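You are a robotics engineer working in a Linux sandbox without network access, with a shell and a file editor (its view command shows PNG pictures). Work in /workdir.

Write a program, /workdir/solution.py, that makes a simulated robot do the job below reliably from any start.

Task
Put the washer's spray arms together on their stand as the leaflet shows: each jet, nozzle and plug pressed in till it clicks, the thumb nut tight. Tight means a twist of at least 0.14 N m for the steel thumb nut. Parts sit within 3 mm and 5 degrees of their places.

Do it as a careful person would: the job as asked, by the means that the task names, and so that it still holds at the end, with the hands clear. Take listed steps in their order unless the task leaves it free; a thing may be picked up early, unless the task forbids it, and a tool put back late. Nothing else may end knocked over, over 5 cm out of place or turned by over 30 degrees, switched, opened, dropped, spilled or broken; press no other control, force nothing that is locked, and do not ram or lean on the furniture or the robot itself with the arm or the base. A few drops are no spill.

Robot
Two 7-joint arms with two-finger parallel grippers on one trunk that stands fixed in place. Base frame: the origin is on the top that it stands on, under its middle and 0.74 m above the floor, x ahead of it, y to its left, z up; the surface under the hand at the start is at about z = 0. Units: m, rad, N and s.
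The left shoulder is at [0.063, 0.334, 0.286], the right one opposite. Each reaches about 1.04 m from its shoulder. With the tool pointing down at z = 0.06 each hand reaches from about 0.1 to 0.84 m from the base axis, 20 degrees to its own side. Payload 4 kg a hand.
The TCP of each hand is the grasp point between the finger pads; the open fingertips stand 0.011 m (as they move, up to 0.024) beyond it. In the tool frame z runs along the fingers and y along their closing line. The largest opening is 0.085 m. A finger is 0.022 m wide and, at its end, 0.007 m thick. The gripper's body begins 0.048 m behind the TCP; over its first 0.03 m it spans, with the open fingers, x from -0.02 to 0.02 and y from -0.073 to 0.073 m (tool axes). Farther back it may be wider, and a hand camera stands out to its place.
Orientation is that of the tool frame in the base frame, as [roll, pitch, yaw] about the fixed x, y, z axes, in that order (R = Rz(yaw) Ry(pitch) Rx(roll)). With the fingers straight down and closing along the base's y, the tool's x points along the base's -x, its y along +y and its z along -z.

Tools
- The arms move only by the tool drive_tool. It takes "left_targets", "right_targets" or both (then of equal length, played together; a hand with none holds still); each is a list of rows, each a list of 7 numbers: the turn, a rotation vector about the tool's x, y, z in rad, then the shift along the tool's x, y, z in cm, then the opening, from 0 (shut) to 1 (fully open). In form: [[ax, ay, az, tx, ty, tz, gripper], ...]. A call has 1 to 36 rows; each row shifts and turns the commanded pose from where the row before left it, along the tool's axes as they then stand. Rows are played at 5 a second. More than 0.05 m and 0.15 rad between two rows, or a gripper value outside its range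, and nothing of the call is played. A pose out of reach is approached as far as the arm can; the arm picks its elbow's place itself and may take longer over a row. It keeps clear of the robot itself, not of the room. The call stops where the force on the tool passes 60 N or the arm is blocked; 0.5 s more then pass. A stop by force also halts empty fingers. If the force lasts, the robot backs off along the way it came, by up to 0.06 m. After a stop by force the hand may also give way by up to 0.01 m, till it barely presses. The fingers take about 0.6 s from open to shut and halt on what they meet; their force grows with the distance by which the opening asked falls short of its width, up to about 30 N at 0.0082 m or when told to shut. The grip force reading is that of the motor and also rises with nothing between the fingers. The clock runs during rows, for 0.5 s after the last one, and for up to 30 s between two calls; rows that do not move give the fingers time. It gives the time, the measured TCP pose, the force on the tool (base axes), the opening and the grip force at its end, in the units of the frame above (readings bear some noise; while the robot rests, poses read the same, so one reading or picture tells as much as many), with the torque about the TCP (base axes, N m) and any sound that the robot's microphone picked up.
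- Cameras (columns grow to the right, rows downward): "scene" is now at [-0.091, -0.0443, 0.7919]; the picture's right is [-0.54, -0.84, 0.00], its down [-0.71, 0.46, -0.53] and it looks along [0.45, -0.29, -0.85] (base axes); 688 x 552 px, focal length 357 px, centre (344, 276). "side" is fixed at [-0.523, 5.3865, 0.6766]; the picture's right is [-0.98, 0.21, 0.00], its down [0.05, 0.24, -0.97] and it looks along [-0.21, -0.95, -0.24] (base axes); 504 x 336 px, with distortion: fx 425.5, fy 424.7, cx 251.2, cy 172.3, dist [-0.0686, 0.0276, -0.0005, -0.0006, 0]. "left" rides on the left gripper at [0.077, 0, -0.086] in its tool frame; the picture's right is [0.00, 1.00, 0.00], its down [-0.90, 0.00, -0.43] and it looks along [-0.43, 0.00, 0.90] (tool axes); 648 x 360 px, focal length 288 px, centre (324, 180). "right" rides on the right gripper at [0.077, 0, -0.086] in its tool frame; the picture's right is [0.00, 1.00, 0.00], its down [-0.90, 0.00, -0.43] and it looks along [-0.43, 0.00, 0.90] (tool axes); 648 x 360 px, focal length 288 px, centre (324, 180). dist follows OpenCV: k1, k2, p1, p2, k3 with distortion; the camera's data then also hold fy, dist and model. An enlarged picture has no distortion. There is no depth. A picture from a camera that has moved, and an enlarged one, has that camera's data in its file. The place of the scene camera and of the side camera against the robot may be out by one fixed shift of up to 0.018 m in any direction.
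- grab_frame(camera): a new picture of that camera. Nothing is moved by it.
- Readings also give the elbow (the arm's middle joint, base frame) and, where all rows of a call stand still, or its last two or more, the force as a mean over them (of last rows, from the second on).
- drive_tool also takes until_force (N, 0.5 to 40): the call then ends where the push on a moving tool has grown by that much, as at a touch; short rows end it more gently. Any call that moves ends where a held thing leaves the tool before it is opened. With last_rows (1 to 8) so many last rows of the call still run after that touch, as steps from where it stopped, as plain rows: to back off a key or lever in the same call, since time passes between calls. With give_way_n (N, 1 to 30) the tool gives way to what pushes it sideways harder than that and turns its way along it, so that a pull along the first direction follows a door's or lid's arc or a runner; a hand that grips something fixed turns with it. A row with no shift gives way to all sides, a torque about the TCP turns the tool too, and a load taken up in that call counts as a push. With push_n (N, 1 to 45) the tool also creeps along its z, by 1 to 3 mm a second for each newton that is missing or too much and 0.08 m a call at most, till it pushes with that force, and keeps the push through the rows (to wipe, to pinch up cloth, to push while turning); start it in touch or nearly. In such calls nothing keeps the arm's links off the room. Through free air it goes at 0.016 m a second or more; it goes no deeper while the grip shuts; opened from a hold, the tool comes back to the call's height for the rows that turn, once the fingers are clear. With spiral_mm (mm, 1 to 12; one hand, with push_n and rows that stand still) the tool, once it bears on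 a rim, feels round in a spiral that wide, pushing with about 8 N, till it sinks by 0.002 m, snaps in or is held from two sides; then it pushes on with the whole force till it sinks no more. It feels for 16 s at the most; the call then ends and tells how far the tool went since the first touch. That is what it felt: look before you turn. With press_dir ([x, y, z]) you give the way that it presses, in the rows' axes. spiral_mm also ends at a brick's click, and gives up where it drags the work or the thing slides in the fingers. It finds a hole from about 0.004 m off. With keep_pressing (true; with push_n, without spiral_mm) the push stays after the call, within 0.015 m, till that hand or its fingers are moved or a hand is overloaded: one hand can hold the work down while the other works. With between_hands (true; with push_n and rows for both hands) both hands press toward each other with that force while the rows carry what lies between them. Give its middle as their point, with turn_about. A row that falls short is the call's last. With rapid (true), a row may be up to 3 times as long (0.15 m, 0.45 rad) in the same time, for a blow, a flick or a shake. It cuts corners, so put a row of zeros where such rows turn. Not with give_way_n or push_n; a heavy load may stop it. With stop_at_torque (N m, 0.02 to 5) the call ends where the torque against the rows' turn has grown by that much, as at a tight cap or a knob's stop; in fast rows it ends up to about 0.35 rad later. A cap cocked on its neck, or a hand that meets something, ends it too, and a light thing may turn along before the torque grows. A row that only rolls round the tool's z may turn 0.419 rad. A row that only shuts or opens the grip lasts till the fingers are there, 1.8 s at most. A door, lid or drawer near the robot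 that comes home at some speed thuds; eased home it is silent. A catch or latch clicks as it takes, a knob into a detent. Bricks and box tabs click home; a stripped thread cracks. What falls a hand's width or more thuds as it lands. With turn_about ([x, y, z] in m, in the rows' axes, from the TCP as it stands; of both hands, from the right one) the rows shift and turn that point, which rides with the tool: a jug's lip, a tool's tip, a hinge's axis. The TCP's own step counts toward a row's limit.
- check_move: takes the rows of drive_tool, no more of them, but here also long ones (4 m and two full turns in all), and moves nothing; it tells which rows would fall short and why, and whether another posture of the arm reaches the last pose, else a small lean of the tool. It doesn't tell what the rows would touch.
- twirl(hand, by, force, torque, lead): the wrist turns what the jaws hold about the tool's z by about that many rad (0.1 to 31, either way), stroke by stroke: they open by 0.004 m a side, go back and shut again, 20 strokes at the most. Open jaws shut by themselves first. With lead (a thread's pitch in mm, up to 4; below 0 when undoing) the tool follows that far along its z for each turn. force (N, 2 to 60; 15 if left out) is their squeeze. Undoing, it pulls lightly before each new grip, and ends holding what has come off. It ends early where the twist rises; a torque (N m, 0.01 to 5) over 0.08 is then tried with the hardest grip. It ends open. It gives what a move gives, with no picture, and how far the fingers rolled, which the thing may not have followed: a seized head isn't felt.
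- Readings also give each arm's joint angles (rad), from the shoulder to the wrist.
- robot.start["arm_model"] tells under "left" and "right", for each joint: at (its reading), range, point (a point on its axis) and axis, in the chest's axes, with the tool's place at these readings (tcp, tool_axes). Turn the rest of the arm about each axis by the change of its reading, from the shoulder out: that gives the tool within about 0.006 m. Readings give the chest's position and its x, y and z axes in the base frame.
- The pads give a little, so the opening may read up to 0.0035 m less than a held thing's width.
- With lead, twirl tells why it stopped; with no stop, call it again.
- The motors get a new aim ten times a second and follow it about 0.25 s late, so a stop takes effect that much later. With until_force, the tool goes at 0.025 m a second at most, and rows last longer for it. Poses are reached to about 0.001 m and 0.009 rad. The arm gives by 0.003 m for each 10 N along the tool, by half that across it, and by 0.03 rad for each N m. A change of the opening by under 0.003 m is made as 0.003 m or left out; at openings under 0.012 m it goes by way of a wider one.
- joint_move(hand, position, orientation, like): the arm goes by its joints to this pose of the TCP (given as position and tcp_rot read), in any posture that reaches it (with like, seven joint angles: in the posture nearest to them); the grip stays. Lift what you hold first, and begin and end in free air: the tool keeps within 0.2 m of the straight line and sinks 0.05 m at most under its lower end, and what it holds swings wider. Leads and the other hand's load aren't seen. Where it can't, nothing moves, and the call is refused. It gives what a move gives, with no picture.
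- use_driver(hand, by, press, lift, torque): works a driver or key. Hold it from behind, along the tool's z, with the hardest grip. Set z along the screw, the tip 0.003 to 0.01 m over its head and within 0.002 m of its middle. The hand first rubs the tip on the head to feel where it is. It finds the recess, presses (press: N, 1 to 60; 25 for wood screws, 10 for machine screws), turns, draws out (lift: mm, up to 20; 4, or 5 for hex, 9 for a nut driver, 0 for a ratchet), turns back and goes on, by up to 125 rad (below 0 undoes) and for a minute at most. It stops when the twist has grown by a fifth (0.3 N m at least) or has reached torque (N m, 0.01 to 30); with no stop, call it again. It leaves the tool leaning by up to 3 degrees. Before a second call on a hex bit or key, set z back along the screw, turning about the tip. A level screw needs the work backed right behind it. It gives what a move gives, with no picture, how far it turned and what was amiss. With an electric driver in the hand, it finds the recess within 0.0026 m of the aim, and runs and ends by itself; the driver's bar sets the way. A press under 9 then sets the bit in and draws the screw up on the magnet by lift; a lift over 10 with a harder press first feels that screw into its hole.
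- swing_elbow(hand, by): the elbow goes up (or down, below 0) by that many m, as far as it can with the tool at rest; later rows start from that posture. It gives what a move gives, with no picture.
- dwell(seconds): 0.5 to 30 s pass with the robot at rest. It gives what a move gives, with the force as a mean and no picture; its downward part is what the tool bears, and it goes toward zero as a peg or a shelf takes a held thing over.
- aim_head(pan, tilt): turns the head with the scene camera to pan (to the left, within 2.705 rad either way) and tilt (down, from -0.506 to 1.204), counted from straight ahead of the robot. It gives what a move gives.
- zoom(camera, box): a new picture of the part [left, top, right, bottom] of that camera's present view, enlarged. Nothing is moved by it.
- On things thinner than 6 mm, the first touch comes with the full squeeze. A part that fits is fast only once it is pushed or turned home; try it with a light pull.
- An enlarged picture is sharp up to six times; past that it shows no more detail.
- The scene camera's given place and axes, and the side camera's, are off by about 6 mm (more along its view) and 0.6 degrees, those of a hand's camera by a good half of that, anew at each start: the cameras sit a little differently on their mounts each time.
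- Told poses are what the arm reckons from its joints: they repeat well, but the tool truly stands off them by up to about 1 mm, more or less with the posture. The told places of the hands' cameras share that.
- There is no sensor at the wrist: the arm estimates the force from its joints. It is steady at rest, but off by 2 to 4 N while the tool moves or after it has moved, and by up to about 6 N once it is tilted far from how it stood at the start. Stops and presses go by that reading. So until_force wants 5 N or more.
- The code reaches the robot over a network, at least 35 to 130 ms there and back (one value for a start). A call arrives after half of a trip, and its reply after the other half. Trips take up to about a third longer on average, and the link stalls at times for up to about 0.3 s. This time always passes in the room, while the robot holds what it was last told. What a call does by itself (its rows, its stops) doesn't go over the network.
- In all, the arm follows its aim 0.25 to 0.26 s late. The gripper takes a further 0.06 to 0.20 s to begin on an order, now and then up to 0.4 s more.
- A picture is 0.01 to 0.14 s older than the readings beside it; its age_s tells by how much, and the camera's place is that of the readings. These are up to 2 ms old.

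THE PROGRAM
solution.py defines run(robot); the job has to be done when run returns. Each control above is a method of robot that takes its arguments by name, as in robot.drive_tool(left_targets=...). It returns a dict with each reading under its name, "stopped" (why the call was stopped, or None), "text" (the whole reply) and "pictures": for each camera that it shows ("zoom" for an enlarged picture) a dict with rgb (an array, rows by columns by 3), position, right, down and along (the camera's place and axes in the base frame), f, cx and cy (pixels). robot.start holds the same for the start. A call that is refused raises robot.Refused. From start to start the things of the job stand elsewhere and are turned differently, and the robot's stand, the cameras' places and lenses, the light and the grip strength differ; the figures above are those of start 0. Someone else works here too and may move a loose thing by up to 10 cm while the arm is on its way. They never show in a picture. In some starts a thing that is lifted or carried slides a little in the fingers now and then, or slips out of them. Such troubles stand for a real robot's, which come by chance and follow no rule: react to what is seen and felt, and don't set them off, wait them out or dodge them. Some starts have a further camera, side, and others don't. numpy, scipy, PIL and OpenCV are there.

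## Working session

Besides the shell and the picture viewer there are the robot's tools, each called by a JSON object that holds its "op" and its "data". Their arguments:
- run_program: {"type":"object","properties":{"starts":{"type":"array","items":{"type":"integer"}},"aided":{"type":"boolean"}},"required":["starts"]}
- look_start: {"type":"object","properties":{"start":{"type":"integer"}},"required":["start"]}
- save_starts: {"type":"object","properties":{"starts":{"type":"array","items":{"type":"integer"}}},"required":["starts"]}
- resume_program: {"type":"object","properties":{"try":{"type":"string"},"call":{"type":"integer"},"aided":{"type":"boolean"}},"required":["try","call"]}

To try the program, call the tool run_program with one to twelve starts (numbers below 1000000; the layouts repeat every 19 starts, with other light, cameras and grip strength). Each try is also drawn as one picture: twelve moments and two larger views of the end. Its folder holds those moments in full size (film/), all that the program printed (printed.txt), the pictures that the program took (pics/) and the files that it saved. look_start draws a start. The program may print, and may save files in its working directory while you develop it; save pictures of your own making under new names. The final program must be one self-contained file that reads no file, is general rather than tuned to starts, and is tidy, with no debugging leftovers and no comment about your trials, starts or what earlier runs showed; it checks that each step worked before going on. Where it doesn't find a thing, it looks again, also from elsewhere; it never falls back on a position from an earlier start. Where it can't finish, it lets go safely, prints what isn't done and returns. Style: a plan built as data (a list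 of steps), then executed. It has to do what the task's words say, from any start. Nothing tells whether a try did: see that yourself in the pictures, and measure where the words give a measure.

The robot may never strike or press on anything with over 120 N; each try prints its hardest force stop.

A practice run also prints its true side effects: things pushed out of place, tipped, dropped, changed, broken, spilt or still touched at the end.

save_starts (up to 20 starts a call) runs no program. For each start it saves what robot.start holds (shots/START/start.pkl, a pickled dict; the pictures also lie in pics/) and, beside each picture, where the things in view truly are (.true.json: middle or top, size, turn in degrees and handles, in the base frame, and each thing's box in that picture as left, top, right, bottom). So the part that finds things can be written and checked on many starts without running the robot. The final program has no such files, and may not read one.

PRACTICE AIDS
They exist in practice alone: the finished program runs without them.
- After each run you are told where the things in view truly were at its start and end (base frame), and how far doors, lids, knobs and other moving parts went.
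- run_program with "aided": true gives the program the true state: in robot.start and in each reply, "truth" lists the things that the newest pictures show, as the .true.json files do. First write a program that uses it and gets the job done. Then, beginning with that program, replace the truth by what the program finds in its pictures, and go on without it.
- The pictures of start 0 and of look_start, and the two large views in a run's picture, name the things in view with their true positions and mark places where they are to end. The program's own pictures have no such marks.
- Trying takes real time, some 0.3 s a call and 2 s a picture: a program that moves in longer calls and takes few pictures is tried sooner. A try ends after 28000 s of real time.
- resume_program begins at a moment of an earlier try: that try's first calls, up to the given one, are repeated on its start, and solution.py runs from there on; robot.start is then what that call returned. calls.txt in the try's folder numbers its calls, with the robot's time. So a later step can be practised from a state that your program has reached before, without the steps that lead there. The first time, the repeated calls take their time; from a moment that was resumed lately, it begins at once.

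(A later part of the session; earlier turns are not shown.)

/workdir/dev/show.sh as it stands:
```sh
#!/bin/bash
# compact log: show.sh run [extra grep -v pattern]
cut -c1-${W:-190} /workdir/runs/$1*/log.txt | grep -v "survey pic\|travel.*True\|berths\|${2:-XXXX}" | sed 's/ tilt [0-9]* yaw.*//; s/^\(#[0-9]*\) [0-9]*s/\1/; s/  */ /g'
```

```bash
cd /workdir && cat src/90_plan* src/72_planner* src/74_gauges*
```

```text
# ---------------------------------------------------------------- the job

# A part, and its seat in the stand's frame: x, y and z in mm, and its turn.
Step = namedtuple("Step", "kind x y z yaw", defaults=(0.0,))

PLAN = [
    Step(RING, 0, 0, 24),
    Step(WASH_ARM, 0, 0, 34, math.pi / 2),
    *[Step(kind, 0, side * y, 52) for kind, y in ((BLUE_JET, 55), (BLUE_JET, 90), (ORANGE_JET, 122), (PLUG, 154))
      for side in (1, -1)],
    Step(SLEEVE, 0, 0, 58),
    Step(RINSE_ARM, 0, 0, 80),
    *[Step(NOZZLE, side * x, 0, 96) for x in (58, 106) for side in (1, -1)],
    Step(BUSH, 0, 0, 96),
    Step(NUT, 0, 0, 104),
]
ATTEMPTS = 5


def set_up(robot):
    """Find the stand, by looking round if need be; gives the fitter that works at it, or None."""
    readings = dict(robot.start)
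    arms = [Arm(robot, side, readings) for side in ("left", "right")]
    picture = robot.start["pictures"]["scene"]
    for pan in (None, 0.0, -0.6, 0.6):
        if pan is not None:
            robot.aim_head(pan=pan, tilt=0.95)
            picture = robot.grab_frame(camera="scene")["pictures"]["scene"]
        screen = Solids([solid for arm in arms for solid in arm.body() + [arm.foot]])
        bench = find_bench(View(picture, told_pose(picture), screen))
        if bench is None:
            continue
        for arm, other in zip(arms, arms[::-1]):
            arm.bench, arm.other = bench, other
            arm.choose_home()
        scout = Scout(bench, arms)
        if scout.place_stand():
            return Fitter(bench, arms, scout)
    return None


def carry_out(fitter, seat):
    for _ in range(ATTEMPTS):
        try:
            fitter.recover(seat)
            fitter.fit_part(seat)
            return True
        except Setback as setback:
            print(setback)
    return False


def seats_on(stand):
    return [Thing(step.kind, stand * flat_pose(step.x / 1000, step.y / 1000, step.yaw, step.z / 1000)) for step in PLAN]


def assemble(fitter):
    seats = seats_on(fitter.bench.stand)
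    fitter.clear_stand(seats)
    for seat in seats:
        if not carry_out(fitter, seat):
            break
    for arm in fitter.arms:
        arm.park()
    missing = [seat.kind.name for seat in seats if seat not in fitter.bench.fitted]
    print("Not done: " + ", ".join(missing) if missing else "The spray arms are put together.")


def run(robot):
    fitter = set_up(robot)
    if fitter is None:
        print("Not done: the stand was not found.")
        return
    fitter.scout.survey([step.kind for step in PLAN])
    fitter.scout.calibrate()
    assemble(fitter)
# ---------------------------------------------------------------- choosing arms, grasps and poses

# The tool goes straight from `hover` to `pose` with the fingers at `opening`; from the hover its camera sees `watch`.
Move = namedtuple("Move", "cost arm pose hover opening watch thing grasp", defaults=((), None, None))


def seat_hover(seat):
    """How high over its seat a part is held to be lined up."""
    return seat.kind.stem + 0.008 if seat.kind.form == "peg" else SPINDLE_TOP + 0.02 - seat.pose.p[2]


def held_by(move):
    """The thing that a move takes, in the tool's frame; a sleeve's upper end is the one toward the hand."""
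    kind, pose = move.thing.kind, move.pose.inverse() * move.grasp.lie
    is_upside_down = kind is SLEEVE and pose.R[2, 2] > 0
    return Thing(kind, pose * Pose((0.0, 0.0, kind.height), about_y(math.pi)) if is_upside_down else pose)


class Planner:
    """Ranks the moves that are possible on the bench as it is known now, with the other arm at home."""

    def __init__(self, bench, arms, shunned, extra=()):
        self.bench, self.shunned, self.extra = bench, shunned, list(extra)
        self.arms, self.feet = [arm for arm in arms if arm.is_calibrated], [arm.foot for arm in arms]
        self.obstacles = {arm: arm.obstacles(extra, arm.other.home) for arm in arms}
        self.seat_costs = {}

    def journey(self, arm, pose):
        distance, angle = arm.pose.apart(pose)
        return 0.6 * min(distance, 0.3) + 0.25 * min(angle, 0.6) + 0.05 * angle + 0.4 * (not arm.other.is_parked)

    def strain(self, move):
        """What a move costs by its nearness to things and to the joints' ends; None if it cannot be made."""
        arm, (for_hand, for_links) = move.arm, self.obstacles[move.arm]
        ease = arm.ease(move.pose, for_links)
        if ease < 0.06 or hand_gap(move.pose, move.opening, for_hand) < 0.0003:
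            return None
        ease, gap = min(ease, arm.ease(move.hover, for_links)), 0.005
        if ease < 0.06 or len(move.watch) and for_hand.hide(move.hover.out(arm.mount.p), move.watch).any():
            return None
        lifted = move.pose.shifted(0.005 * unit(move.hover.p - move.pose.p))
        for pose in [lifted] + straight(lifted, move.hover, 0.012):
            gap = min(gap, hand_gap(pose, move.opening, for_hand))
            if gap < 0.0003:
                return None
        failures = sum(one.arm is arm and one.pose.is_near(move.pose, 0.02, 0.1) for one in self.shunned)
        return 3 * max(0.0, 0.4 - ease) + 200 * (0.005 - gap) + 1.5 * failures if failures < 3 else None

    def ranked(self, moves, strain=None):
        """The possible ones of the moves, the cheapest first; each is examined only when it may be next."""
        waiting = []
        for number, move in enumerate(sorted(moves, key=lambda move: move.cost)):
            while waiting and waiting[0][0] <= move.cost:
                yield heapq.heappop(waiting)[-1]
            extra = (strain or self.strain)(move)
            if extra is not None:
                heapq.heappush(waiting, (move.cost + extra, number, move._replace(cost=move.cost + extra)))
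        yield from (entry[-1] for entry in sorted(waiting))

    def best(self, moves, strain=None):
        return next(self.ranked(moves, strain), None)

    # fitting

    def seatings(self, arm, held, width, seat, from_here=True):
        """Moves that bring a held part to its seat."""
        kind, tool = seat.kind, held.pose.inverse()
        if held.axis[2] > (-0.98 if kind is NUT else -0.5):
            return
        turns = (0.0, math.pi) if kind.form == "bar" else YAWS - yaw_and_lean(tool)[0] - seat.pose.yaw
        watch = seat.pose.out([0.004 * heading(a) + 0.0015 * UP for a in YAWS[::6]]) if kind.form == "peg" else ()
        for angle in turns:
            goal = seat.pose * flat_pose(0, 0, angle)
            pose, short = placing(held, width, goal.raised(0.25 * kind.stem), seat.pose.p[2])
            if short < (0.75 * kind.stem - 0.003 if kind.form == "peg" else 0.004):
                hover = (goal * tool).raised(seat_hover(seat))
                yield Move(self.journey(arm, hover) if from_here else 0.0, arm, pose, hover, width + 0.007, watch)

    def seat_cost(self, move, seat):
        """What it costs to fit a part that was taken by this move; None if that cannot be done."""
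        key = move.arm, move.grasp.style
        if key not in self.seat_costs:
            best = self.best(self.seatings(move.arm, held_by(move), move.grasp.width, seat, from_here=False))
            self.seat_costs[key] = best and best.cost
        return self.seat_costs[key]

    def presses(self, peg):
        """Moves that set the shut fingers on the head of a peg that stands in its hole."""
        top = peg.pose.out((0.0, 0.0, peg.kind.height))
        for arm, yaw, lean in itertools.product(self.arms, YAWS, (0.0, 0.35, -0.35, 0.7, -0.7)):
            axes = tool_axes(yaw, lean)
            tip = (-np.sign(lean) * (PAD_HALF_WIDTH - 0.001), 0.0, fingertip(0.0))
            pose = Pose(top + 0.002 * UP - axes @ tip, axes)
            hover = pose.raised(0.024)
            yield Move(self.journey(arm, hover) + 1.5 * abs(lean), arm, pose, hover, 0.0, [top + 0.002 * UP])

    # taking and laying down

    def picks(self, thing, to_fit, from_here=True):
        """Moves that take a thing: any, or those after which it can be fitted."""
        watch = [(*thing.middle[:2], thing.points[:, 2].max() + 0.001)]
        rise = 0.09 if thing.kind.form == "bar" else 0.035
        for grasp in grasps(thing, self.bench.level_under(thing)):
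            if grasp.style is None and to_fit:
                continue
            hovers = [(0.0, grasp.pose.raised(rise))]
            if grasp.pose.R[2, 2] > -0.95:
                hovers.append((0.3, grasp.pose.shifted(-(rise + 0.01) * grasp.pose.R[:, 2])))
            for arm, (slanted, hover), (narrow, gap) in itertools.product(self.arms, hovers, ((0.0, 0.012), (0.3, 0.007))):
                cost = grasp.cost + slanted + narrow + (self.journey(arm, hover) if from_here else 0.0)
                yield Move(cost, arm, grasp.pose, hover, grasp.width + gap, watch, thing, grasp)

    def direct_pick(self, things, seat, from_here=True):
        """The best move that takes one of the things in such a way that it can be fitted at once."""
        def strain(move):
            costs = [self.seat_cost(move, seat)]
            costs += [self.strain(move)] if costs[0] is not None else []
            return None if None in costs else sum(costs)

        return self.best([move for thing in things for move in self.picks(thing, True, from_here)], strain)

    def berths(self, seat, origin):
        """Free places on the table, each with the cost of going by it, where a part lies well to be fitted."""
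        bench, kind, goal = self.bench, seat.kind, seat.pose.p
        solids = Solids(bench.solids() + self.extra + self.feet)
        spots = bench.stand.out(Chart(WORK_AREA[0] + 0.1, WORK_AREA[1] - 0.1, 0.04).points(0.0).reshape(-1, 3))
        spots = spots[solids.distances(spots).min(0) > 0.045]
        detours = np.linalg.norm(spots - origin, axis=1) + 1.3 * np.linalg.norm(spots - goal, axis=1)
        found = []
        for index in np.argsort(detours):
            for angle in YAWS[::2] if kind.form != "washer" else (0.0,):
                lying = resting(kind, spots[index], heading(angle), 0.0)
                thing = Thing(kind, lying if kind.form == "peg" else flat_pose(*spots[index, :2], angle))
                if solids.clearance(thing.points) > 0.025 and bench.holds(thing.points, 0.05).all():
                    pick = self.direct_pick([thing], seat, from_here=False)
                    found += [(pick.cost + 2 * detours[index], thing)] if pick else []
            if len(found) > (25 if kind.form == "washer" else 90):
                break
        return found

    def shut_in(self, kind):
        """The loose parts of a kind that lie too close to the extra solids to be taken with ease."""
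        near = [thing for thing in self.bench.of_kind(kind) if Solids(self.extra).clearance(thing.points, 0, 0.1) < 0.1]
        picks = [self.best(self.picks(thing, False, from_here=False)) for thing in near]
        return [thing for thing, pick in zip(near, picks) if pick is None or pick.cost > 0.8]

    def layings(self, arm, held, width, berths, start, drop=0.012):
        """Moves that lay a held part down at one of the berths, letting go no more than `drop` over it."""
        for cost, berth in berths:
            if held.kind.form == "washer":
                goals = [berth.pose * flat_pose(0, 0, angle) for angle in YAWS[::3]]
            else:
                goals = [rolled(held, berth.pose) if berth.is_lying else berth.pose]
            for goal in goals:
                pose, short = placing(held, width, goal.raised(0.0003), 0.0)
                if short < drop:
                    yield Move(cost + 0.15 * start.apart(pose)[1] + 600 * short, arm, pose, pose.raised(0.03),
                               width + 0.01, (), Thing(held.kind, goal))

    def shifting_pick(self, things, berths):
        """The best move that takes one of the things in such a way that it can be laid down at a berth."""
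        for move in itertools.islice(self.ranked(move for thing in things for move in self.picks(thing, False)), 40):
            if self.best(self.layings(move.arm, held_by(move), move.grasp.width, berths, move.pose, 0.003)):
                return move
        return None
# ---------------------------------------------------------------- measuring at the stand


def measure_hold(arm, view):
    """How the held part truly lies between the fingers."""
    held = arm.held
    own = view.seen_from(arm.pose, Solids(finger_solids(arm.width) + palm_solids(arm.width)))
    pads = Pose((0.0, 0.0, fingertip(arm.width) - 0.008))
    pitches = np.linspace(-0.09, 0.09, 7) if held.kind.form == "bar" else np.linspace(-0.4, 0.4, 9)
    poses = [pads * Pose(R=about_y(pitch)) * pads.inverse() * held.pose for pitch in pitches]
    starts = [held.pose] + scan(held.kind.shape, poses, [own], (0.006, 0.0, 0.006), 0.0008, count=3)
    return best_fit(held.kind.shape, starts, [own], freedom((0.0012, 0.0004, 0.0012), (0.01, 0.1, 0.01)), prior=held.pose)


def measure_seat(bench, view, seat):
    """Where a view shows a seat: by the arm that has the hole, or by the stand and what sits on its spindle."""
    if seat.kind.form == "peg":
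        marks = [thing for thing in bench.fitted if thing.kind.form == "bar"][-1:]
        twists = freedom((0.001, 0.001, 0.0007), (0.003, 0.003, 0.01))
    else:
        marks = [thing for thing in bench.fitted if thing.kind.form == "washer"][-1:]
        twists = freedom((0.0015, 0.0015, 0.0007), (0.002, 0.002, 0.005))
    frame = Pose(seat.pose.p)
    shapes = [thing.kind.shape.at(frame.inverse() * thing.pose) for thing in marks]
    others = solids_of(thing for thing in bench.fitted + bench.loose if thing not in marks)
    if seat.kind.form == "peg":
        others += moved(STAND.solids, bench.stand)
    else:
        shapes.append(STAND.at(frame.inverse() * bench.stand))
    shape, screen = sum(shapes[1:], shapes[0]), Solids(others)
    starts = [frame] + scan(shape, [frame], [view], (0.004, 0.004, 0.0), 0.0008, screen, count=2)
    result = best_fit(shape, starts, [view], twists, screen, prior=frame)
    return result._replace(pose=result.pose * frame.inverse() * seat.pose)


def measure_seated(bench, view, seat, most):
    """A part on its spindle or in its hole, no more than `most` over its seat, and how high it stands over it."""
    covered = copy.copy(view)
    covered.screen = Solids(view.screen.members + seat.solids() + moved(seat.solids(), Pose(most * UP / 2)))
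    shown = measure_seat(bench, covered, seat).pose
    screen = Solids(moved(STAND.solids, bench.stand) + solids_of(bench.fitted + bench.loose))
    starts = scan(seat.kind.shape, [shown.raised(most / 2)], [view], (0, 0, most / 2 + 0.001), 0.0006, screen, count=3)
    result = best_fit(seat.kind.shape, starts, [view], freedom((0.0004, 0.0004, 0.002), (0.03, 0.03, 0.01)), screen)
    ends = [(side * seat.kind.half_length * (seat.kind.form == "bar"), 0.0, 0.0) for side in (1, -1)]
    return result, float(shown.into(result.pose.out(ends))[:, 2].max())
```

```bash
cd /workdir && cat src/50_parts* src/62_grasps* src/42_router*
```

```text
# ---------------------------------------------------------------- the stand and the parts (sizes in mm)

PLATE_TOP, FLANGE_TOP, SPINDLE_TOP = 0.006, 0.024, 0.1175
PLATE_HALF = np.array([0.104, 0.134])
SADDLES = ((106.0, 24.8, 33.7, 43.6, 0.0), (82.8, 18.7, 79.4, 88.8, math.pi / 2))


def box(low, high):
    return block(Pose(), np.array(low) / 1000, np.array(high) / 1000)


def saddle(distance, half_width, seat, top, yaw):
    """A fork that holds a spray arm, across the y axis and then turned by `yaw`."""
    ear = [(half_width, top - 2), (half_width - 2, top), (half_width - 3.7, top), (half_width - 5.7, top - 2),
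           (half_width - 5.7, seat)]
    shape = prism([(-half_width, 6), (half_width, 6), *ear, *[(-x, y) for x, y in ear[::-1]]], -5.65, 5.65, 0.003)
    shape.solids = [box((-half_width, 6, -5.65), (half_width, seat, 5.65))] + [
        box((side * half_width, seat, -5.65), (side * (half_width - 5.7), top, 5.65)) for side in (1, -1)]
    return shape.at(flat_pose(0, 0, yaw) * Pose((0.0, distance / 1000, 0.0), turn((math.pi / 2, 0.0, 0.0))))


def stand_shape():
    shape = prism(rounded(208, 267.5, 1, 1), 0, 6, 0.005)
    shape.solids = [box((-104, -134, 0), (104, 134, 6))]
    shape += lathe([(24, 6), (24, 10), (20, 10), (20, 24), (7, 24), (7, 102), (4, 106), (4, 116.5), (3, 117.5),
                    (0, 117.5)], 0.002)
    for *sizes, yaw in SADDLES:
        shape += saddle(*sizes, yaw) + saddle(*sizes, yaw + math.pi)
    return shape


def leaflet_shape():
    """The leaflet's outline and frame lines, from the middle of its foot; it leans back toward x."""
    shape = Shape()
    for (y0, z0), (y1, z1) in (
            *[((-210, z), (210, z)) for z in (0, 297)], *[((y, 0), (y, 297)) for y in (-210, 210)],
            *[((-202, z), (202, z)) for z in (93, 181)], ((0, 8), (0, 265)),
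            *[((y, 93), (y, 265)) for y in (-101, 101)]):
        shape += line((0, y0, z0), (0, y1, z1), 0.008)
    shape.solids = [box((0, -210, -6), (30, 210, 297))]
    shape = shape.at(Pose((0.0, 0.0, 0.006), about_y(math.radians(30.3))))
    shape.solids += [box((60, -210, 0), (193, 210, 100)), box((110, -210, 100), (193, 210, 190))]
    return shape


def pad_shape(opening):
    """The edges of the finger pads that the hand's own camera sees."""
    inner, tip = 500 * opening + 3.6 * opening, 1000 * fingertip(opening)
    base, shape = tip - 37.5, Shape()
    for side in (1, -1):
        for (x0, y0, z0), (x1, y1, z1) in (
                ((11, 6.65, base + 1), (11, 6.65, tip - 8)), ((11, 1.55, base + 1), (11, 1.55, tip - 5)),
                ((11, 2, base), (11, 6, base)), ((9.4, 1, tip - 1), (9.4, 6, tip - 1)),
                ((-11, 0, base + 3), (-11, 0, tip - 7)), ((-6, 0, tip), (6, 0, tip)),
                ((10, 1.55, base), (-10, 1.55, base))):
            shape += line((x0, side * (inner + y0), z0), (x1, side * (inner + y1), z1), 0.0007)
    return shape


class Kind:
    """A sort of part. Its form is a washer or a bar, with the origin under its middle, or a peg, with the origin
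    in its shoulder, the head up and the stem down."""

    def __init__(self, name, form, colour, shape, radius, height, **sizes):
        self.name, self.form, self.colour, self.shape = name, form, colour, shape
        self.radius, self.height = radius / 1000, height / 1000
        self.stem = sizes.get("stem", 0.0) / 1000
        self.half_length = sizes.get("half_length", radius) / 1000
        self.barrel = sizes.get("barrel", height) / 1000
        self.holes = [side * x / 1000 for x in sizes.get("holes", ()) for side in (1, -1)]
        self.points = np.vstack([surface(solid, 0.008) for solid in shape.solids])


def washer(name, colour, radius, height, hole, outer_chamfer, inner_chamfer):
    shape = lathe([(hole, 0), (radius - outer_chamfer, 0), (radius, outer_chamfer), (radius, height - outer_chamfer),
                   (radius - outer_chamfer, height), (hole + inner_chamfer, height), (hole, height - inner_chamfer),
                   (hole, 0)], 0.0015)
    shape.solids = [drum(Pose(), radius / 1000, 0.0, (height - inner_chamfer) / 1000)]
    return Kind(name, "washer", colour, shape, radius, height)


def bar(name, colour, length, width, height, corner, holes, hole_radius, hub):
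    shape = prism(rounded(length, width, corner), 0, height, 0.004) + hub
    shape.solids.append(box((1 - length / 2, -width / 2, 0), (length / 2 - 1, width / 2, height)))
    for x in holes:
        shape += bore(x, 0, height, hole_radius) + bore(-x, 0, height, hole_radius)
    return Kind(name, "bar", colour, shape, width / 2, height, half_length=length / 2, holes=holes)


def peg(name, colour, radius, barrel, crown, height, stem_radius, stem):
    shape = lathe([(0, -stem), (stem_radius - 1.3, -stem), (stem_radius, 1.9 - stem), (stem_radius, 0), (radius, 0),
                   (radius, barrel), (crown, height), (0, height)], 0.0007)
    return Kind(name, "peg", colour, shape, radius, height, stem=stem, barrel=barrel)


STAND, LEAFLET = stand_shape(), leaflet_shape()
RING = washer("bearing ring", "green", 18, 10, 7.5, 0.7, 1.1)
SLEEVE = washer("spacer sleeve", "black", 12.9, 22, 7.5, 0.5, 1.0)
BUSH = washer("brass bush", "yellow", 13.95, 8, 7.5, 0.5, 1.0)
NUT = washer("thumb nut", "steel", 14.7, 15, 4.25, 0.7, 0.6)
WASH_ARM = bar("wash arm", "steel", 340, 35.9, 18, 12, (154, 122, 90, 55), 4.65, lathe(
    [(16.3, 18), (16.3, 23.4), (15.7, 24), (8.7, 24), (7.7, 23), (7.7, 20)], 0.002))
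RINSE_ARM = bar("rinse arm", "grey", 250, 24, 16, 8, (106, 58), 3.7, bore(0, 0, 16, 7.3))
PLUG = peg("black end plug", "black", 8.8, 12.5, 7.3, 14.05, 4.4, 10)
ORANGE_JET = peg("orange jet", "orange", 8.42, 11.1, 5.4, 15.1, 4.4, 10)
BLUE_JET = peg("blue jet", "blue", 8.42, 11.1, 5.4, 15.1, 4.4, 10)
NOZZLE = peg("red nozzle", "red", 6.88, 10.5, 4.0, 13.95, 3.4, 9)
KINDS = (WASH_ARM, RINSE_ARM, RING, SLEEVE, BUSH, NUT, PLUG, ORANGE_JET, BLUE_JET, NOZZLE)


class Thing:
    """A part at a pose, and how well the pictures bore that out."""

    def __init__(self, kind, pose, merit=1.0):
        self.kind, self.pose, self.merit = kind, pose, merit

    @property
    def middle(self):
        return self.pose.out((0.0, 0.0, self.kind.height / 2))

    @property
    def axis(self):
        return self.pose.R[:, 2]

    @property
    def points(self):
        return self.pose.out(self.kind.points)

    @property
    def foot(self):
        return self.points[:, 2].min()

    @property
    def is_lying(self):
        return abs(self.axis[2]) < 0.7

    def solids(self, margin=0.0):
        return moved(self.kind.shape.solids, self.pose, margin)

    def sinks_into(self, solids):
        return Solids(solids).clearance(np.vstack([self.points, self.middle])) < -0.003

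    def overlaps(self, other):
        return self.sinks_into(other.solids()) or other.sinks_into(self.solids())


def solids_of(things, margin=0.0):
    return [solid for thing in things for solid in thing.solids(margin)]


def resting(kind, middle, axis, level):
    """The pose of a part that rests at a level with its middle over a point; its axis is level, up or down."""
    height = kind.radius if abs(axis[2]) < 0.7 else kind.height / 2
    return axis_pose(np.array([middle[0], middle[1], level + height]) - np.array(axis) * kind.height / 2, axis)
# ---------------------------------------------------------------- ways of holding a part

YAWS = np.arange(24) * math.pi / 12
FINGER_GAP = 0.0012

# `lie` is the part's pose once the fingers have closed and drawn it straight. A grasp's style is the same for all
# that hold a part alike; it is None if the part cannot be fitted that way.
Grasp = namedtuple("Grasp", "cost pose width lie style", defaults=(None,))


def pinch(point, floor, yaw, lean, width, by_front=False):
    """The tool's pose with the pads' lowest corner at the height `floor`, and their middle (or their front edge)
    level with a point."""
    height, slope = point[2] - floor, max(math.tan(abs(lean)), 1e-6)
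    back, front = -height * slope, min(height / slope, 2 * PAD_HALF_WIDTH / math.cos(lean) - height * slope)
    side, axes = math.copysign(1, lean), tool_axes(yaw, lean)
    corner = point - height * UP - side * (front if by_front else (back + front) / 2) * heading(yaw)
    return Pose(corner - axes @ (-side * PAD_HALF_WIDTH, 0.0, fingertip(width)), axes)


def bar_grasps(thing, level):
    kind, width = thing.kind, 2 * thing.kind.radius
    for yaw, offset, lean in itertools.product((thing.pose.yaw, thing.pose.yaw + math.pi),
                                               (0.0, 0.01, -0.01, 0.02, -0.02, 0.03, -0.03, 0.05, -0.05, 0.08, -0.08),
                                               (0.0, 0.2, -0.2, 0.4, -0.4, 0.6)):
        if abs(offset) < 0.04 or kind is RINSE_ARM:
            point = (*thing.pose.p[:2], level + 0.65 * kind.height) + offset * heading(yaw)
            cost = (45 if kind is WASH_ARM else 20) * abs(offset) + 1.2 * abs(lean)
            yield Grasp(cost, pinch(point, level + 0.002, yaw, lean, width), width, thing.pose, (offset, lean))


def upright_grasps(thing, level):
    kind, width = thing.kind, 2 * thing.kind.radius
    floor = level + max(0.0015, kind.height - 0.012)
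    point = np.array([*thing.middle[:2], (floor + 2 * (level + kind.height)) / 3])
    for yaw, lean in itertools.product(YAWS, (0.0, 0.25, -0.25, 0.5, -0.5, 0.65, -0.68, 0.8, 1.0)):
        can_fit = kind.form == "washer" and (kind is not NUT or lean == 0)
        yield Grasp(abs(lean), pinch(point, floor, yaw, lean, width), width, thing.pose, (lean,) if can_fit else None)


def lying_grasps(thing, level):
    """Grasps across the barrel, also a little askew, from end to end, and those that leave a stem standing out."""
    kind, width, floor = thing.kind, 2 * thing.kind.radius, level + FINGER_GAP
    stemward = math.atan2(-thing.axis[1], -thing.axis[0])

    def on_axis(z):
        return np.array([*thing.pose.out((0.0, 0.0, z))[:2], level + kind.radius])

    centre = Pose(on_axis(kind.barrel / 2))
    for side, skew, lean in itertools.product((0.0, math.pi), (0.0, 0.2, -0.2, 0.38, -0.38),
                                              (0.0, 0.3, -0.3, 0.55, -0.55, -0.68, 0.8, 1.0)):
        lie = centre * flat_pose(0, 0, skew) * centre.inverse() * thing.pose
        yield Grasp(0.8 * abs(lean) + 3 * abs(skew), pinch(centre.p, floor, stemward + side + skew, lean, width), width, lie)
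    length = kind.height + kind.stem
    for side, lean in itertools.product((math.pi / 2, -math.pi / 2), (0.0, 0.3, -0.3, 0.6, -0.6, 0.8, 1.0)):
        pose = pinch(on_axis(kind.height - length / 2), floor, stemward + side, lean, length)
        yield Grasp(0.7 + 0.8 * abs(lean), pose, length, thing.pose)
    for cost, lean in ((0.0, 0.9), (0.25, 1.02), (0.5, 0.78)) if kind.form == "peg" else ():
        overhang = (2 * PAD_HALF_WIDTH * math.sin(lean) + FINGER_GAP - kind.radius) / math.tan(lean)
        front = on_axis(float(np.clip(overhang + 0.0055 - kind.stem, 0.004, 0.005)))
        yield Grasp(cost, pinch(front, floor, stemward, lean, width, by_front=True), width, thing.pose, (lean,))


def grasps(thing, level):
    if thing.kind.form == "bar":
        return bar_grasps(thing, level)
    return lying_grasps(thing, level) if thing.is_lying else upright_grasps(thing, level)


def finger_foot(pose, width):
    """The height of the pads' lowest corner."""
    return min(pose.out((x, y, fingertip(width)))[2] for x in (-PAD_HALF_WIDTH, PAD_HALF_WIDTH)
               for y in (-width / 2, width / 2))


def placing(held, width, goal, level):
    """The tool's pose that brings a held part to a goal, or as close over it as keeps the fingers above a level;
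    and by how much that falls short."""
    pose = goal * held.pose.inverse()
    short = max(0.0, level + 0.0009 - finger_foot(pose, width))
    return pose.raised(short), short


def rolled(held, pose):
    """A lying part's pose, rolled about its axis so that the fingers that hold it point down as far as they can."""
    fingers, down = held.pose.R[2], -pose.R[2]
    return pose * flat_pose(0, 0, math.atan2(down[1], down[0]) - math.atan2(fingers[1], fingers[0]))
# ---------------------------------------------------------------- finding a way for an arm

WAY_GAP, WAY_HEIGHT = 0.012, 0.05


def hand_gap(pose, opening, solids, load=None):
    """The least gap between the hand with its load and the solids, or the table under all but the fingers."""
    clusters = hand_balls(round(opening * 1000)) + ([] if load is None else [(load.points, 0.0)])
    gap = min(pose.out(points)[:, 2].min() - radius for points, radius in clusters[1:])
    for points, radius in clusters:
        if gap < 0:
            break
        gap = min(gap, solids.clearance(pose.out(points), radius))
    return gap


class Router:
    """Finds ways, as stops between which all joints turn evenly, on which arm, hand and load keep in the clear."""

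    def __init__(self, chain, opening, load, for_hand, for_links):
        self.chain, self.opening, self.load, self.for_hand, self.for_links = chain, opening, load, for_hand, for_links
        self.lowest = np.vstack([hand_balls(round(opening * 1000))[0][0]] + ([load.points] if load else []))

    def gap(self, pose):
        return hand_gap(pose, self.opening, self.for_hand, self.load)

    def room(self, joints):
        """The tool's pose in a posture; and the gaps round the hand, under it and round the links."""
        tool, links = self.chain.links(joints)
        return tool, np.array([self.gap(tool), tool.out(self.lowest)[:, 2].min(),
                               self.for_links.clearance(*link_balls(links))])

    def is_straight(self, joints, start, goal):
        """Whether the tool may simply go straight to a goal close by."""
        posture = self.chain.posture(goal)
        if posture is None or np.abs(posture - joints).max() > 0.6 or not start.is_near(goal, 0.06, 0.6):
            return False
        least = min(0.004, self.gap(start) - 0.0005, self.gap(goal) - 0.0005)
        return all(self.gap(pose) >= least for pose in straight(start, goal, 0.006, 0.04))

    def is_free(self, first, last):
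        """Whether there is room between two postures: near them as much as they have, and more farther on."""
        tools = [self.chain.forward(first + share * (last - first))[0] for share in np.linspace(0, 1, 5)]
        length = sum(np.dot(a.apart(b), (1.0, 0.2)) for a, b in zip(tools, tools[1:]))
        ends = [self.room(first), self.room(last)]
        shares = (1 - np.cos(math.pi * ticks(length + 0.05, 0.014))) / 2
        for share in itertools.chain(*(shares[k::4] for k in (2, 0, 1, 3))):
            tool, gaps = self.room(first + share * (last - first))
            needs = [room - 0.001 + np.linalg.norm(tool.p - end.p) * np.array([0.06, 0.3, 0.0]) for end, room in ends]
            if np.any(gaps < np.min(needs + [(WAY_GAP, WAY_HEIGHT, WAY_GAP)], axis=0)):
                return False
        return True

    def stops(self, poses):
        """Those of the poses at which the arm may stop on its way, each with its posture."""
        postures = [(pose, self.chain.posture(pose)) for pose in poses]
        return [(pose, joints) for pose, joints in postures
                if self.chain.slack(joints) > 0.12 and self.room(joints)[1].min() > 0.003]

    def stops_over(self, pose):
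        inward = unit(self.chain.shoulder - pose.p) * (1.0, 1.0, 0.0)
        return self.stops([pose.raised(height) for height in (0.035, 0.08, 0.14, 0.22)]
                          + [pose.shifted(-0.08 * pose.R[:, 2]), pose.shifted(0.1 * UP + 0.08 * inward)])

    def stops_between(self, first, last):
        """Stops with the fingers down, high over the bench."""
        poses = []
        for share, roll_share, (radius, height) in itertools.product(
                (0.0, 0.5, 1.0), (0.0, 1.0), ((0.45, 0.22), (0.3, 0.3), (0.45, 0.38))):
            bearing = self.chain.sense * (first[0] + share * (last[0] - first[0]))
            roll = self.chain.sense * (first[6] + roll_share * (last[6] - first[6]))
            poses.append(Pose(self.chain.shoulder + radius * heading(bearing), tool_axes(bearing + roll)).at_height(height))
        return self.stops(poses)

    def ways(self, joints, start, goal):
        """Ways from a posture, in which the tool is at `start`, to a goal; the quickest first."""
        first, last = (start, joints), (goal, self.chain.posture(goal))
        if last[1] is None or self.gap(goal) < 0:
            return
        choices = [[[]] + [[stop] for stop in stops] for stops in (
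            self.stops_over(start), self.stops_between(joints, last[1]), self.stops_over(goal))]
        ways = [list(zip([first, *up, *across, *down], [*up, *across, *down, last]))
                for up, across, down in itertools.product(*choices)]
        verdicts = {}
        for way in sorted(ways, key=lambda legs: sum(0.3 + np.abs(b[1] - a[1]).max() for a, b in legs)):
            for a, b in sorted(way, key=lambda leg: verdicts.get((leg[0][0], leg[1][0]), 0.5)):
                if (a[0], b[0]) not in verdicts:
                    verdicts[a[0], b[0]] = self.is_free(a[1], b[1])
                if not verdicts[a[0], b[0]]:
                    break
            else:
                yield [stop for a, b in way for stop in self.pieces(a[1], b[1]) + [b]]

    def pieces(self, first, last):
        """Stops that part a long swing, so that the tool never strays far from a straight line."""
        for count in itertools.count(1):
            postures = np.linspace(first, last, 2 * count + 1)
            tools = [self.chain.forward(joints)[0] for joints in postures]
            strays = np.array([b.p - (a.p + c.p) / 2 for a, b, c in zip(tools[::2], tools[1::2], tools[2::2])])
            if np.linalg.norm(strays, axis=1).max() < 0.15 and strays[:, 2].min() > -0.035:
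                return list(zip(tools, postures))[2:-1:2]
```

```bash
cd /workdir && cat src/40_robot* ; W=330 dev/show.sh 026 | tail -70
```

```text
# ---------------------------------------------------------------- the robot's shape and kinematics

WIDEST = 0.085
PAD_HALF_WIDTH, PAD_THICKNESS, PAD_LENGTH = 0.011, 0.007, 0.0375
LINK_RADII = (0.056, 0.052, 0.048)


def fingertip(opening):
    """How far the fingertips stand beyond the TCP."""
    return math.sqrt(0.05715 ** 2 - (opening / 2 - 0.0057) ** 2) - 0.0328


def finger_solids(opening):
    tip, inner, tool = fingertip(opening), opening / 2, Pose()
    solids = []
    for side in (1, -1):
        solids += [block(tool, (-PAD_HALF_WIDTH, side * inner, tip - PAD_LENGTH),
                         (PAD_HALF_WIDTH, side * (inner + PAD_THICKNESS), tip)),
                   block(tool, (-0.0085, side * (inner + PAD_THICKNESS), tip - PAD_LENGTH),
                         (0.0085, side * (inner + 0.0135), tip - 0.0065))]
    return solids


def palm_solids(opening):
    """The heel of the hand, its palm and the finger links, in the tool's frame."""
    tip, inner, tool = fingertip(opening), opening / 2, Pose()
    solids = [block(tool, (-0.019, -0.02, -0.062), (0.019, 0.02, -0.046)),
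              block(tool, (-0.019, -0.04, -0.1), (0.019, 0.04, -0.062))]
    for side in (1, -1):
        hinge, knee = (0.0, side * (inner + 0.008), tip - 0.043), (0.0, side * (inner + 0.025), tip - 0.052)
        knuckle = (0.0, side * (0.057 + 0.11 * opening), -0.062 - 0.25 * opening)
        for a, b, half_width in ((hinge, knee, 0.0135), (knee, knuckle, 0.0135),
                                 (knuckle, (0.0, side * 0.03, -0.088), 0.008),
                                 (hinge, (0.0, side * 0.0127, -0.083), 0.0195)):
            length = np.linalg.norm(np.subtract(b, a))
            along = unit(np.subtract(b, a))
            frame = Pose(a, np.column_stack([(1.0, 0.0, 0.0), np.cross(along, (1.0, 0.0, 0.0)), along]))
            solids.append(block(frame, (-half_width, -0.006, -0.005), (half_width, 0.006, length + 0.005)))
    return solids


def wrist_solids():
    """The gripper's body, and the cameras and the box that stand out from it, in the tool's frame."""
    tool = Pose()
    return [drum(tool, 0.039, -0.2, -0.098),
            block(tool, (-0.056, -0.019, -0.118), (-0.031, 0.019, -0.08)),
            block(CAMERA_MOUNT, (-0.015, -0.014, -0.027), (0.015, 0.014, -0.001)),
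            rod((0.037, 0.0, -0.118), (0.07, 0.0, -0.103), 0.007),
            block(tool, (0.036, -0.046, -0.166), (0.081, 0.046, -0.134))]


@functools.lru_cache(maxsize=None)
def hand_balls(opening_mm):
    """The hand as clusters of (points, radius) in the tool's frame: fingers, heel, palm and wrist."""
    opening = opening_mm / 1000
    heel, *palm = palm_solids(opening)
    return [(np.vstack([surface(solid, spacing) for solid in solids]), radius)
            for solids, spacing, radius in ((finger_solids(opening), 0.0075, 0.0), ([heel], 0.007, 0.002),
                                            (palm, 0.014, 0.002), (wrist_solids(), 0.018, 0.004))]


class Chain:
    """The kinematics of one arm."""

    def __init__(self, model, chest):
        self.axes = unit(model["axis"]) @ chest.R.T
        self.points = chest.out(model["point"])
        self.zero = np.array(model["at"])
        self.limits = np.array(model["range"])
        self.tool = chest * Pose(model["tcp"], Rotation.from_matrix(np.transpose(model["tool_axes"])).as_matrix())
        self.sense = np.sign(self.axes[0, 2])
        self.shoulder = np.array([*self.points[0, :2], self.points[1, 2]])
        self.upper, self.fore, self.hand = np.linalg.norm(
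            np.diff([self.points[1], self.points[3], self.points[5], self.tool.p], axis=0), axis=1)

    def forward(self, joints):
        """The tool's pose, the elbow and the wrist."""
        R, shift, points = np.eye(3), np.zeros(3), []
        for axis, point, angle in zip(self.axes, self.points, joints - self.zero):
            points.append(shift + R @ point)
            R = R @ turn(axis * angle)
            shift = points[-1] - R @ point
        return Pose(shift, R) * self.tool, points[3], points[5]

    def posture(self, pose):
        """The joints that give a pose with the elbow as high as it goes; None if the pose is out of reach."""
        x, y, z = pose.p - self.hand * pose.R[:, 2] - self.shoulder
        cosine = (x * x + y * y + z * z - self.upper ** 2 - self.fore ** 2) / (2 * self.upper * self.fore)
        if abs(cosine) >= 1:
            return None
        bend, bearing = math.acos(cosine), math.atan2(y, x)
        pitch = math.atan2(math.hypot(x, y), z) - math.atan2(self.fore * math.sin(bend), self.upper + self.fore * cosine)
        wrist = (about_z(bearing) @ about_y(pitch + bend)).T @ pose.R * (-1, -1, 1)
        twist, roll = math.atan2(wrist[1, 2], wrist[0, 2]), math.atan2(wrist[2, 1], -wrist[2, 0])
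        wrist_bend = math.atan2(math.hypot(wrist[0, 2], wrist[1, 2]), wrist[2, 2])
        return np.array([self.sense * bearing, pitch, 0.0, bend, -self.sense * twist, wrist_bend, -self.sense * roll])

    def slack(self, joints):
        """How far a posture is from the joints' ends, from a stretched elbow or wrist and from having the wrist
        over or behind the shoulder, in rad."""
        if joints is None:
            return -1.0
        outreach = self.upper * math.sin(joints[1]) + self.fore * math.sin(joints[1] + joints[3])
        return min(*(self.limits[:, 1] - np.abs(joints)), joints[3] - 0.25, joints[5] - 0.3,
                   5 * (outreach - 0.14), 2.2 - abs(joints[0]))

    def links(self, joints):
        """The tool's pose; and upper arm, forearm and wrist as (from, to, radius)."""
        tool, elbow, wrist = self.forward(joints)
        return tool, list(zip((self.shoulder, elbow, wrist), (elbow, wrist, tool.out((0.0, 0.0, -0.2))), LINK_RADII))


def link_balls(links):
    steps = np.linspace(0.0, 1.0, 9)[:, None]
    return (np.vstack([a + steps * (b - a) for a, b, _ in links]),
            np.repeat([radius for _, _, radius in links], len(steps)))


def yaw_and_lean(pose):
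    return math.atan2(pose.R[0, 1], -pose.R[1, 1]), math.atan2(pose.R[2, 0], -pose.R[2, 2])


def straight(start, goal, step=0.045, angle=0.14):
    """Poses along the straight way to a goal."""
    shift, rotation = goal.p - start.p, turn_of(start.R.T @ goal.R)
    count = max(1, math.ceil(np.linalg.norm(shift) / step), math.ceil(np.linalg.norm(rotation) / angle))
    return [Pose(start.p + shift * k / count, start.R @ turn(rotation * k / count)) for k in range(1, count + 1)]


#224 mount [-5.1 1.7 2.5] sup 0.97
#226 STEP blue jet [ 0. 90. 52.] real 28 cpu 10
#233 feel short 1.0 F [-1.6 0.1 0.6] w 28.4
#235 gripped blue jet (0.9,) cost 0.47 w 16.7
#236 REFUSED joint_move it found no way there; nothing moved {'hand': 'left', 'position': [0.38345194958614387, -0.34694355137224, 0.09208083788816583], 'like': [0.8806312135859341, 1.1113583418469979, 0.0, 0.9148200602748918, -0.7648858040715805, 1.0008344025693123, -1.5375975202268566], 'orientation': [3.141592653589793, 
#236 travel left False [ 383.5 -345.4 91.9] yaw 60 lean -38 0.8s
#236 REFUSED joint_move it found no way there; nothing moved {'hand': 'left', 'position': [0.37947494990511593, -0.3452962241668047, 0.09208083788816583], 'like': [0.9224608961714152, 0.998536169555325, 0.0, 1.1800550264407954, -0.8581114612201672, 0.7067320607842082, -1.630916186757797], 'orientation': [3.141592653589793, 
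#237 REFUSED joint_move it found no way there; nothing moved {'hand': 'left', 'position': [0.37947494990511593, -0.3452962241668047, 0.09208083788816583], 'like': [0.9224608961714152, 0.998536169555325, 0.0, 1.1800550264407954, -0.8581114612201672, 0.7067320607842082, -1.630916186757797], 'orientation': [3.141592653589793, 
#237 travel left False [ 379.5 -343.8 91.9] yaw 75 lean -38 1.0s
#237 REFUSED joint_move it found no way there; nothing moved {'hand': 'left', 'position': [0.38686707663490993, -0.3495640705241351, 0.09208083788816583], 'like': [0.8634634304104106, 1.297919267104327, 0.0, 0.4814401236502039, -0.6872628331636722, 1.359668534092336, -1.500059274923523], 'orientation': [-3.1415926535897927,
#237 REFUSED joint_move it found no way there; nothing moved {'hand': 'left', 'position': [0.38686707663490993, -0.3495640705241351, 0.12708083788816585], 'like': [0.8634634304104106, 1.265793290739707, 0.0, 0.44238655555447176, -0.678920318223124, 1.4148869387497445, -1.5457490328076642], 'orientation': [-3.141592653589792
#237 REFUSED joint_move it found no way there; nothing moved {'hand': 'left', 'position': [0.42206580844396246, -0.31436533871508254, 0.1547074980102818], 'like': [0.7935762289906461, 1.236130607476888, 0.0, 0.4215461801867446, -0.6736913761545338, 1.4977345590925495, -1.5230368706403499], 'orientation': [-3.141592653589792
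#237 REFUSED joint_move it found no way there; nothing moved {'hand': 'left', 'position': [0.35321116757923715, -0.27978826035345516, 0.19208083788816585], 'like': [0.832498953822197, 0.9407483266385674, 0.0, 0.9524021685067509, -0.7031432824161034, 1.2913852657013658, -1.401279640004952], 'orientation': [-3.141592653589792
#237 travel left False [ 386.9 -348.1 91.9] yaw 45 lean -38 0.7s
#237 REFUSED joint_move it found no way there; nothing moved {'hand': 'left', 'position': [0.3752071035477856, -0.3447343515345429, 0.09208083788816583], 'like': [0.9900640803003454, 0.9255537374104142, 0.0, 1.3543489132692967, -0.928522510037204, 0.4404332450790764, -1.7872367100563145], 'orientation': [3.141592653589793, 
#237 REFUSED joint_move it found no way there; nothing moved {'hand': 'left', 'position': [0.3752071035477856, -0.2949558276318476, 0.1547074980102818], 'like': [0.9388890623580554, 0.7536551904532276, 0.0, 1.4897143163923519, -0.8869674262022464, 0.4939996402493182, -1.7972434376131023], 'orientation': [3.141592653589793, 
#237 REFUSED joint_move it found no way there; nothing moved {'hand': 'left', 'position': [0.3752071035477856, -0.3447343515345429, 0.12708083788816585], 'like': [0.9900640803003454, 0.8723143408908364, 0.0, 1.3364935509466096, -0.8192875066122154, 0.4861439296324921, -1.909281172931403], 'orientation': [3.141592653589793, 
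#241 hold pic 6 sup 0.70 seen 0.88 size -0.1 moved [-0.4 0. -0.4] [-0.1 -0.4 0. ] true [-0.8 -0.7 -1.6]
#241 seat pic 6 sup 0.82 seen 0.13 size -0.4 shift [-0.3 -0.1 0.7] yaw -0.11
#242 REFUSED joint_move it found no way there; nothing moved {'hand': 'left', 'position': [0.3612012632690664, -0.3526108946258492, 0.23189212029848183], 'like': [1.3430406102416423, 0.8063626329962708, 0.0, 1.0924459036988703, 0.6358966095979497, 0.8594149422242955, 1.991704318115647], 'orientation': [-3.1397988978727236, 
#242 travel left False [ 360.8 -351.6 92.2] yaw 150 lean -38 1.6s
#245 hold pic 7 sup 0.69 seen 0.92 size 0.0 moved [0.1 0.4 0.2] [-1.4 -0.4 1.1] true [-0.1 -1.4 -1.3]
#245 seat pic 7 sup 0.71 seen 0.16 size -0.5 shift [-0.5 -0. 0.8] yaw -0.12
#249 feel short 4.1 F [-1.8 0.4 5.9] w 16.7
#249 lowered height 6.5
#255 seat pic 8 sup 0.87 seen 0.08 size -0.4 shift [ 0. -0. 0.3] yaw -0.31
#255 seated pic 8 sup 0.85 seen 0.96 size -0.3 height 7.4 tilt 2.7 true [-0.2 -1.3 6.5]
#266 seat pic 9 sup 0.90 seen 0.08 size -0.3 shift [-0.2 0. 0.2] yaw -0.30
#266 seated pic 9 sup 0.77 seen 1.00 size -0.4 height 7.5 tilt 1.3 true [-0.2 -1.3 5.5]
#266 !! the blue jet is not home
#269 seat pic 10 sup 0.92 seen 0.08 size -0.3 shift [-0.2 0. 0.3] yaw -0.27
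#269 seated pic 10 sup 0.76 seen 1.00 size -0.5 height 7.4 tilt 1.2 true [-0.2 -1.3 5.5]
#280 seat pic 11 sup 0.92 seen 0.08 size -0.5 shift [-0.2 -0. 0.4] yaw -0.24
#280 seated pic 11 sup 0.80 seen 1.00 size -0.4 height 7.0 tilt 0.4 true [-0.2 -1.3 5.5]
#280 !! the blue jet is not home
#283 seat pic 12 sup 0.93 seen 0.08 size -0.4 shift [-0.2 0. 0.3] yaw -0.25
#283 seated pic 12 sup 0.80 seen 1.00 size -0.7 height 6.5 tilt 0.4 true [-0.2 -1.3 5.5]
#294 seat pic 13 sup 0.89 seen 0.08 size -0.5 shift [-0.3 -0. 0.4] yaw -0.22
#294 seated pic 13 sup 0.90 seen 0.88 size -0.7 height 5.9 tilt 1.7 true [-0.2 -0.3 5.5]
#294 !! the blue jet is not home
#297 seat pic 14 sup 0.88 seen 0.08 size -0.4 shift [-0.4 0. 0.3] yaw -0.24
#297 seated pic 14 sup 0.91 seen 0.88 size -1.0 height 5.6 tilt 1.8 true [-0.2 -0.3 5.5]
#308 seat pic 15 sup 0.89 seen 0.08 size -0.8 shift [-0. -0. 0.6] yaw -0.28
#308 seated pic 15 sup 0.83 seen 1.00 size -0.5 height 6.5 tilt 2.9 true [-0.2 -0.3 4.5]
#308 !! the blue jet is not home
#311 seat pic 16 sup 0.92 seen 0.08 size -0.4 shift [-0.4 0. 0.3] yaw -0.22
#311 seated pic 16 sup 0.92 seen 0.88 size -0.8 height 5.3 tilt 2.7 true [-0.2 -0.3 4.5]
#322 seat pic 17 sup 0.91 seen 0.08 size -0.3 shift [-0.4 0. 0.3] yaw -0.26
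#322 seated pic 17 sup 0.91 seen 0.89 size -1.1 height 4.6 tilt 4.0 true [-0.2 -0.3 4.5]
#322 !! the blue jet is not home
#325 END real 272 cpu 21
```

```bash
cd /workdir && ls runs/026_start0 runs/026_start0/film runs/026_start0/pics; sed -n 245,275p runs/026_start0/calls.txt | cut -c1-400; cat dev/env.py
```

```text
runs/026_start0:
calls.txt
film
film.png
log.txt
pics
printed.txt
solution.py
states.pkl

runs/026_start0/film:
00_428s.png
01_451s.png
02_451s.png
03_485s.png
04_485s.png
05_511s.png
06_511s.png
07_538s.png
08_538s.png
09_568s.png
10_568s.png
11_587s.png

runs/026_start0/pics:
253_zoom.json
253_zoom.png
258_zoom.json
258_zoom.png
260_zoom.json
260_zoom.png
261_zoom.json
261_zoom.png
262_zoom.json
262_zoom.png
267_zoom.json
267_zoom.png
289_zoom.json
289_zoom.png
294_zoom.json
294_zoom.png
305_zoom.json
305_zoom.png
316_zoom.json
316_zoom.png
319_zoom.json
319_zoom.png
331_zoom.json
331_zoom.png
334_zoom.json
334_zoom.png
345_zoom.json
345_zoom.png
348_zoom.json
348_zoom.png
359_zoom.json
359_zoom.png
362_zoom.json
362_zoom.png
374_zoom.json
374_zoom.png
245 506.8 s zoom
246 508.0 s drive_tool
247 508.1 s check_move
248 508.9 s drive_tool
249 511.2 s drive_tool
250 512.6 s drive_tool
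251 513.4 s drive_tool
252 514.7 s drive_tool
253 517.6 s joint_move
254 517.8 s check_move
255 517.9 s zoom
256 519.1 s drive_tool
257 521.3 s drive_tool
258 522.1 s drive_tool
259 523.1 s drive_tool
260 524.0 s drive_tool
261 524.8 s drive_tool
262 525.6 s drive_tool
263 526.4 s drive_tool
264 527.3 s drive_tool
265 528.5 s drive_tool
266 528.6 s zoom
267 529.7 s drive_tool
268 529.9 s check_move
269 530.0 s zoom
270 531.1 s drive_tool
271 533.4 s drive_tool
272 534.2 s drive_tool
273 535.0 s drive_tool
274 535.9 s drive_tool
275 536.7 s drive_tool
import glob,pickle,json,time,sys
from PIL import Image
for _f in sorted(glob.glob('/workdir/src/*.py')): exec(compile(open(_f).read(),_f,'exec'))
np.set_printoptions(precision=3,suppress=True,linewidth=170)
def start(s): return pickle.load(open(f'/workdir/shots/{s}/start.pkl','rb'))
def sheet(ims,cols,out='/workdir/pics/m.png'):
    h=max(i.shape[0] for i in ims);w=max(i.shape[1] for i in ims);W=np.zeros((h*((len(ims)+cols-1)//cols),w*cols,3),np.uint8)
    for k,i in enumerate(ims):
        if i.ndim==2:i=np.dstack([i]*3)
        W[k//cols*h:k//cols*h+i.shape[0],k%cols*w:k%cols*w+i.shape[1]]=np.clip(i,0,255)
    Image.fromarray(W).save(out)
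def overlay(view,items,gain=1.5,up=1,crop=None):
    im=cv2.resize(np.clip(view.rgb*gain,0,255).astype(np.uint8),None,fx=up,fy=up,interpolation=cv2.INTER_CUBIC);allp=[]
    for it in items:
        shape,pose=it[:2];_,px,n,w,_=visible_edges(shape,pose,view,it[2] if len(it)>2 else None);allp.append(px)
        for (u,v),ww in zip((px+.5)*up-.5,w): im[int(round(v)),int(round(u))]=(255,0,255) if ww>.6 else (0,255,255)
    if crop:
        px=np.vstack(allp)*up;c=(px.min(0)+px.max(0))/2;x0=int(np.clip(c[0]-crop[0]/2,0,im.shape[1]-crop[0]));y0=int(np.clip(c[1]-crop[1]/2,0,im.shape[0]-crop[1]));im=im[y0:y0+crop[1],x0:x0+crop[0]]
    return im
def residuals(shape,pose,view,screen=None,reach=3):
    pts,px,n,w,_=visible_edges(shape,pose,view,screen)
    if len(pts)<1: return pts,px,n,w,np.zeros(0),np.zeros(0)
    pl,st=edge_candidates(view,px,n,reach);m=st*np.exp(-.5*(pl/(.6*reach))**2);b=m.argmax(1);e=np.arange(len(b))
    return pts,px,n,w,pl[e,b],m[e,b]
def bundle(build,x0,sig,iters=(6,4,3,3,2,2),verbose=True,fsc=.5):
    """build(x)->[(shape,pose,view,screen)]; x: dict; sig: dict of prior sigmas. Point identity via nearest 3D match."""
    from scipy.spatial import cKDTree
    names=list(sig);x=dict(x0)
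    for reach in iters:
        base=build(x);R=[residuals(*b,reach=reach) for b in base];J=[]
        for k in names:
            h=sig[k]*0.01;x2=dict(x);x2[k]+=h;col=[]
            for b,r in zip(build(x2),R):
                if len(r[0])==0: continue
                p2=b[1].out(b[0].edges(b[1].into(b[2].eye.p))[0]);d,i=cKDTree(p2).query(r[0]);dv=((b[2].pixels(p2[i])-r[1])*r[2]).sum(1)/0.01
                dv[d>0.0003]=0;col.append(dv)
            J.append(np.concatenate(col))
        J=np.array(J).T;res=np.concatenate([r[4] for r in R]);w0=np.concatenate([r[3]*r[5] for r in R]);st=np.array([(x[k]-x0[k])/sig[k] for k in names]);d=np.zeros(len(names))
        for _ in range(5):
            w=w0/(1+((res-J@d)/max(fsc,reach*.25))**2)/.5**2*.3;H=J.T@(J*w[:,None])+np.eye(len(names));d=np.linalg.solve(H,J.T@(w*res)-st)
        for k,dd in zip(names,d): x[k]+=dd*sig[k]
    sd=np.sqrt(np.diag(np.linalg.inv(H)))
    if verbose: print(' '.join('%s=%.2f(%.2f)'%(k,x[k],s*sig[k]) for k,s in zip(names,sd) if k[0]!='_'),'| rms %.2f sup %.2f'%(np.sqrt(np.average((res-J@d)**2,weights=w)),w0.sum()/np.concatenate([r[3] for r in R]).sum()))
    return x
def P6(x,k): return Pose(np.array([x[k+c] for c in 'xyz'])/1000,turn(np.radians([x[k+c] for c in 'abc'])))
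def add6(x,sig,k,sp,sr):
    for c in 'xyz': x[k+c]=0.;sig[k+c]=sp
    for c in 'abc': x[k+c]=0.;sig[k+c]=sr
class _U(pickle.Unpickler):
    def persistent_load(s,k): return None if k[0]=='none' else globals()[k[1]] if k[0]=='cls' else next(x for x in KINDS if x.name==k[1])
def states(run,tags=None):
    run=glob.glob(f'/workdir/runs/{run}*')[0]
    with open(run+'/states.pkl','rb') as f:
        while True:
            try: d=_U(f).load()
            except EOFError: return
            if tags is None or d['tag'] in tags: d['run']=run;yield d
def view_of(d):
    v=d['view'];rgb=np.array(Image.open(zooms(d['run'])[getattr(v,'pic',d['pic'])]))
    return View(dict(rgb=rgb,f=v.f,cx=v.centre[0]+.5,cy=v.centre[1]+.5),v.eye,v.screen)
def zooms(run): return sorted(glob.glob(glob.glob(run if run[0]=='/' else f'/workdir/runs/{run}*')[0]+'/pics/*_zoom.png'),key=lambda f:int(f.split('/')[-1].split('_')[0]))
```

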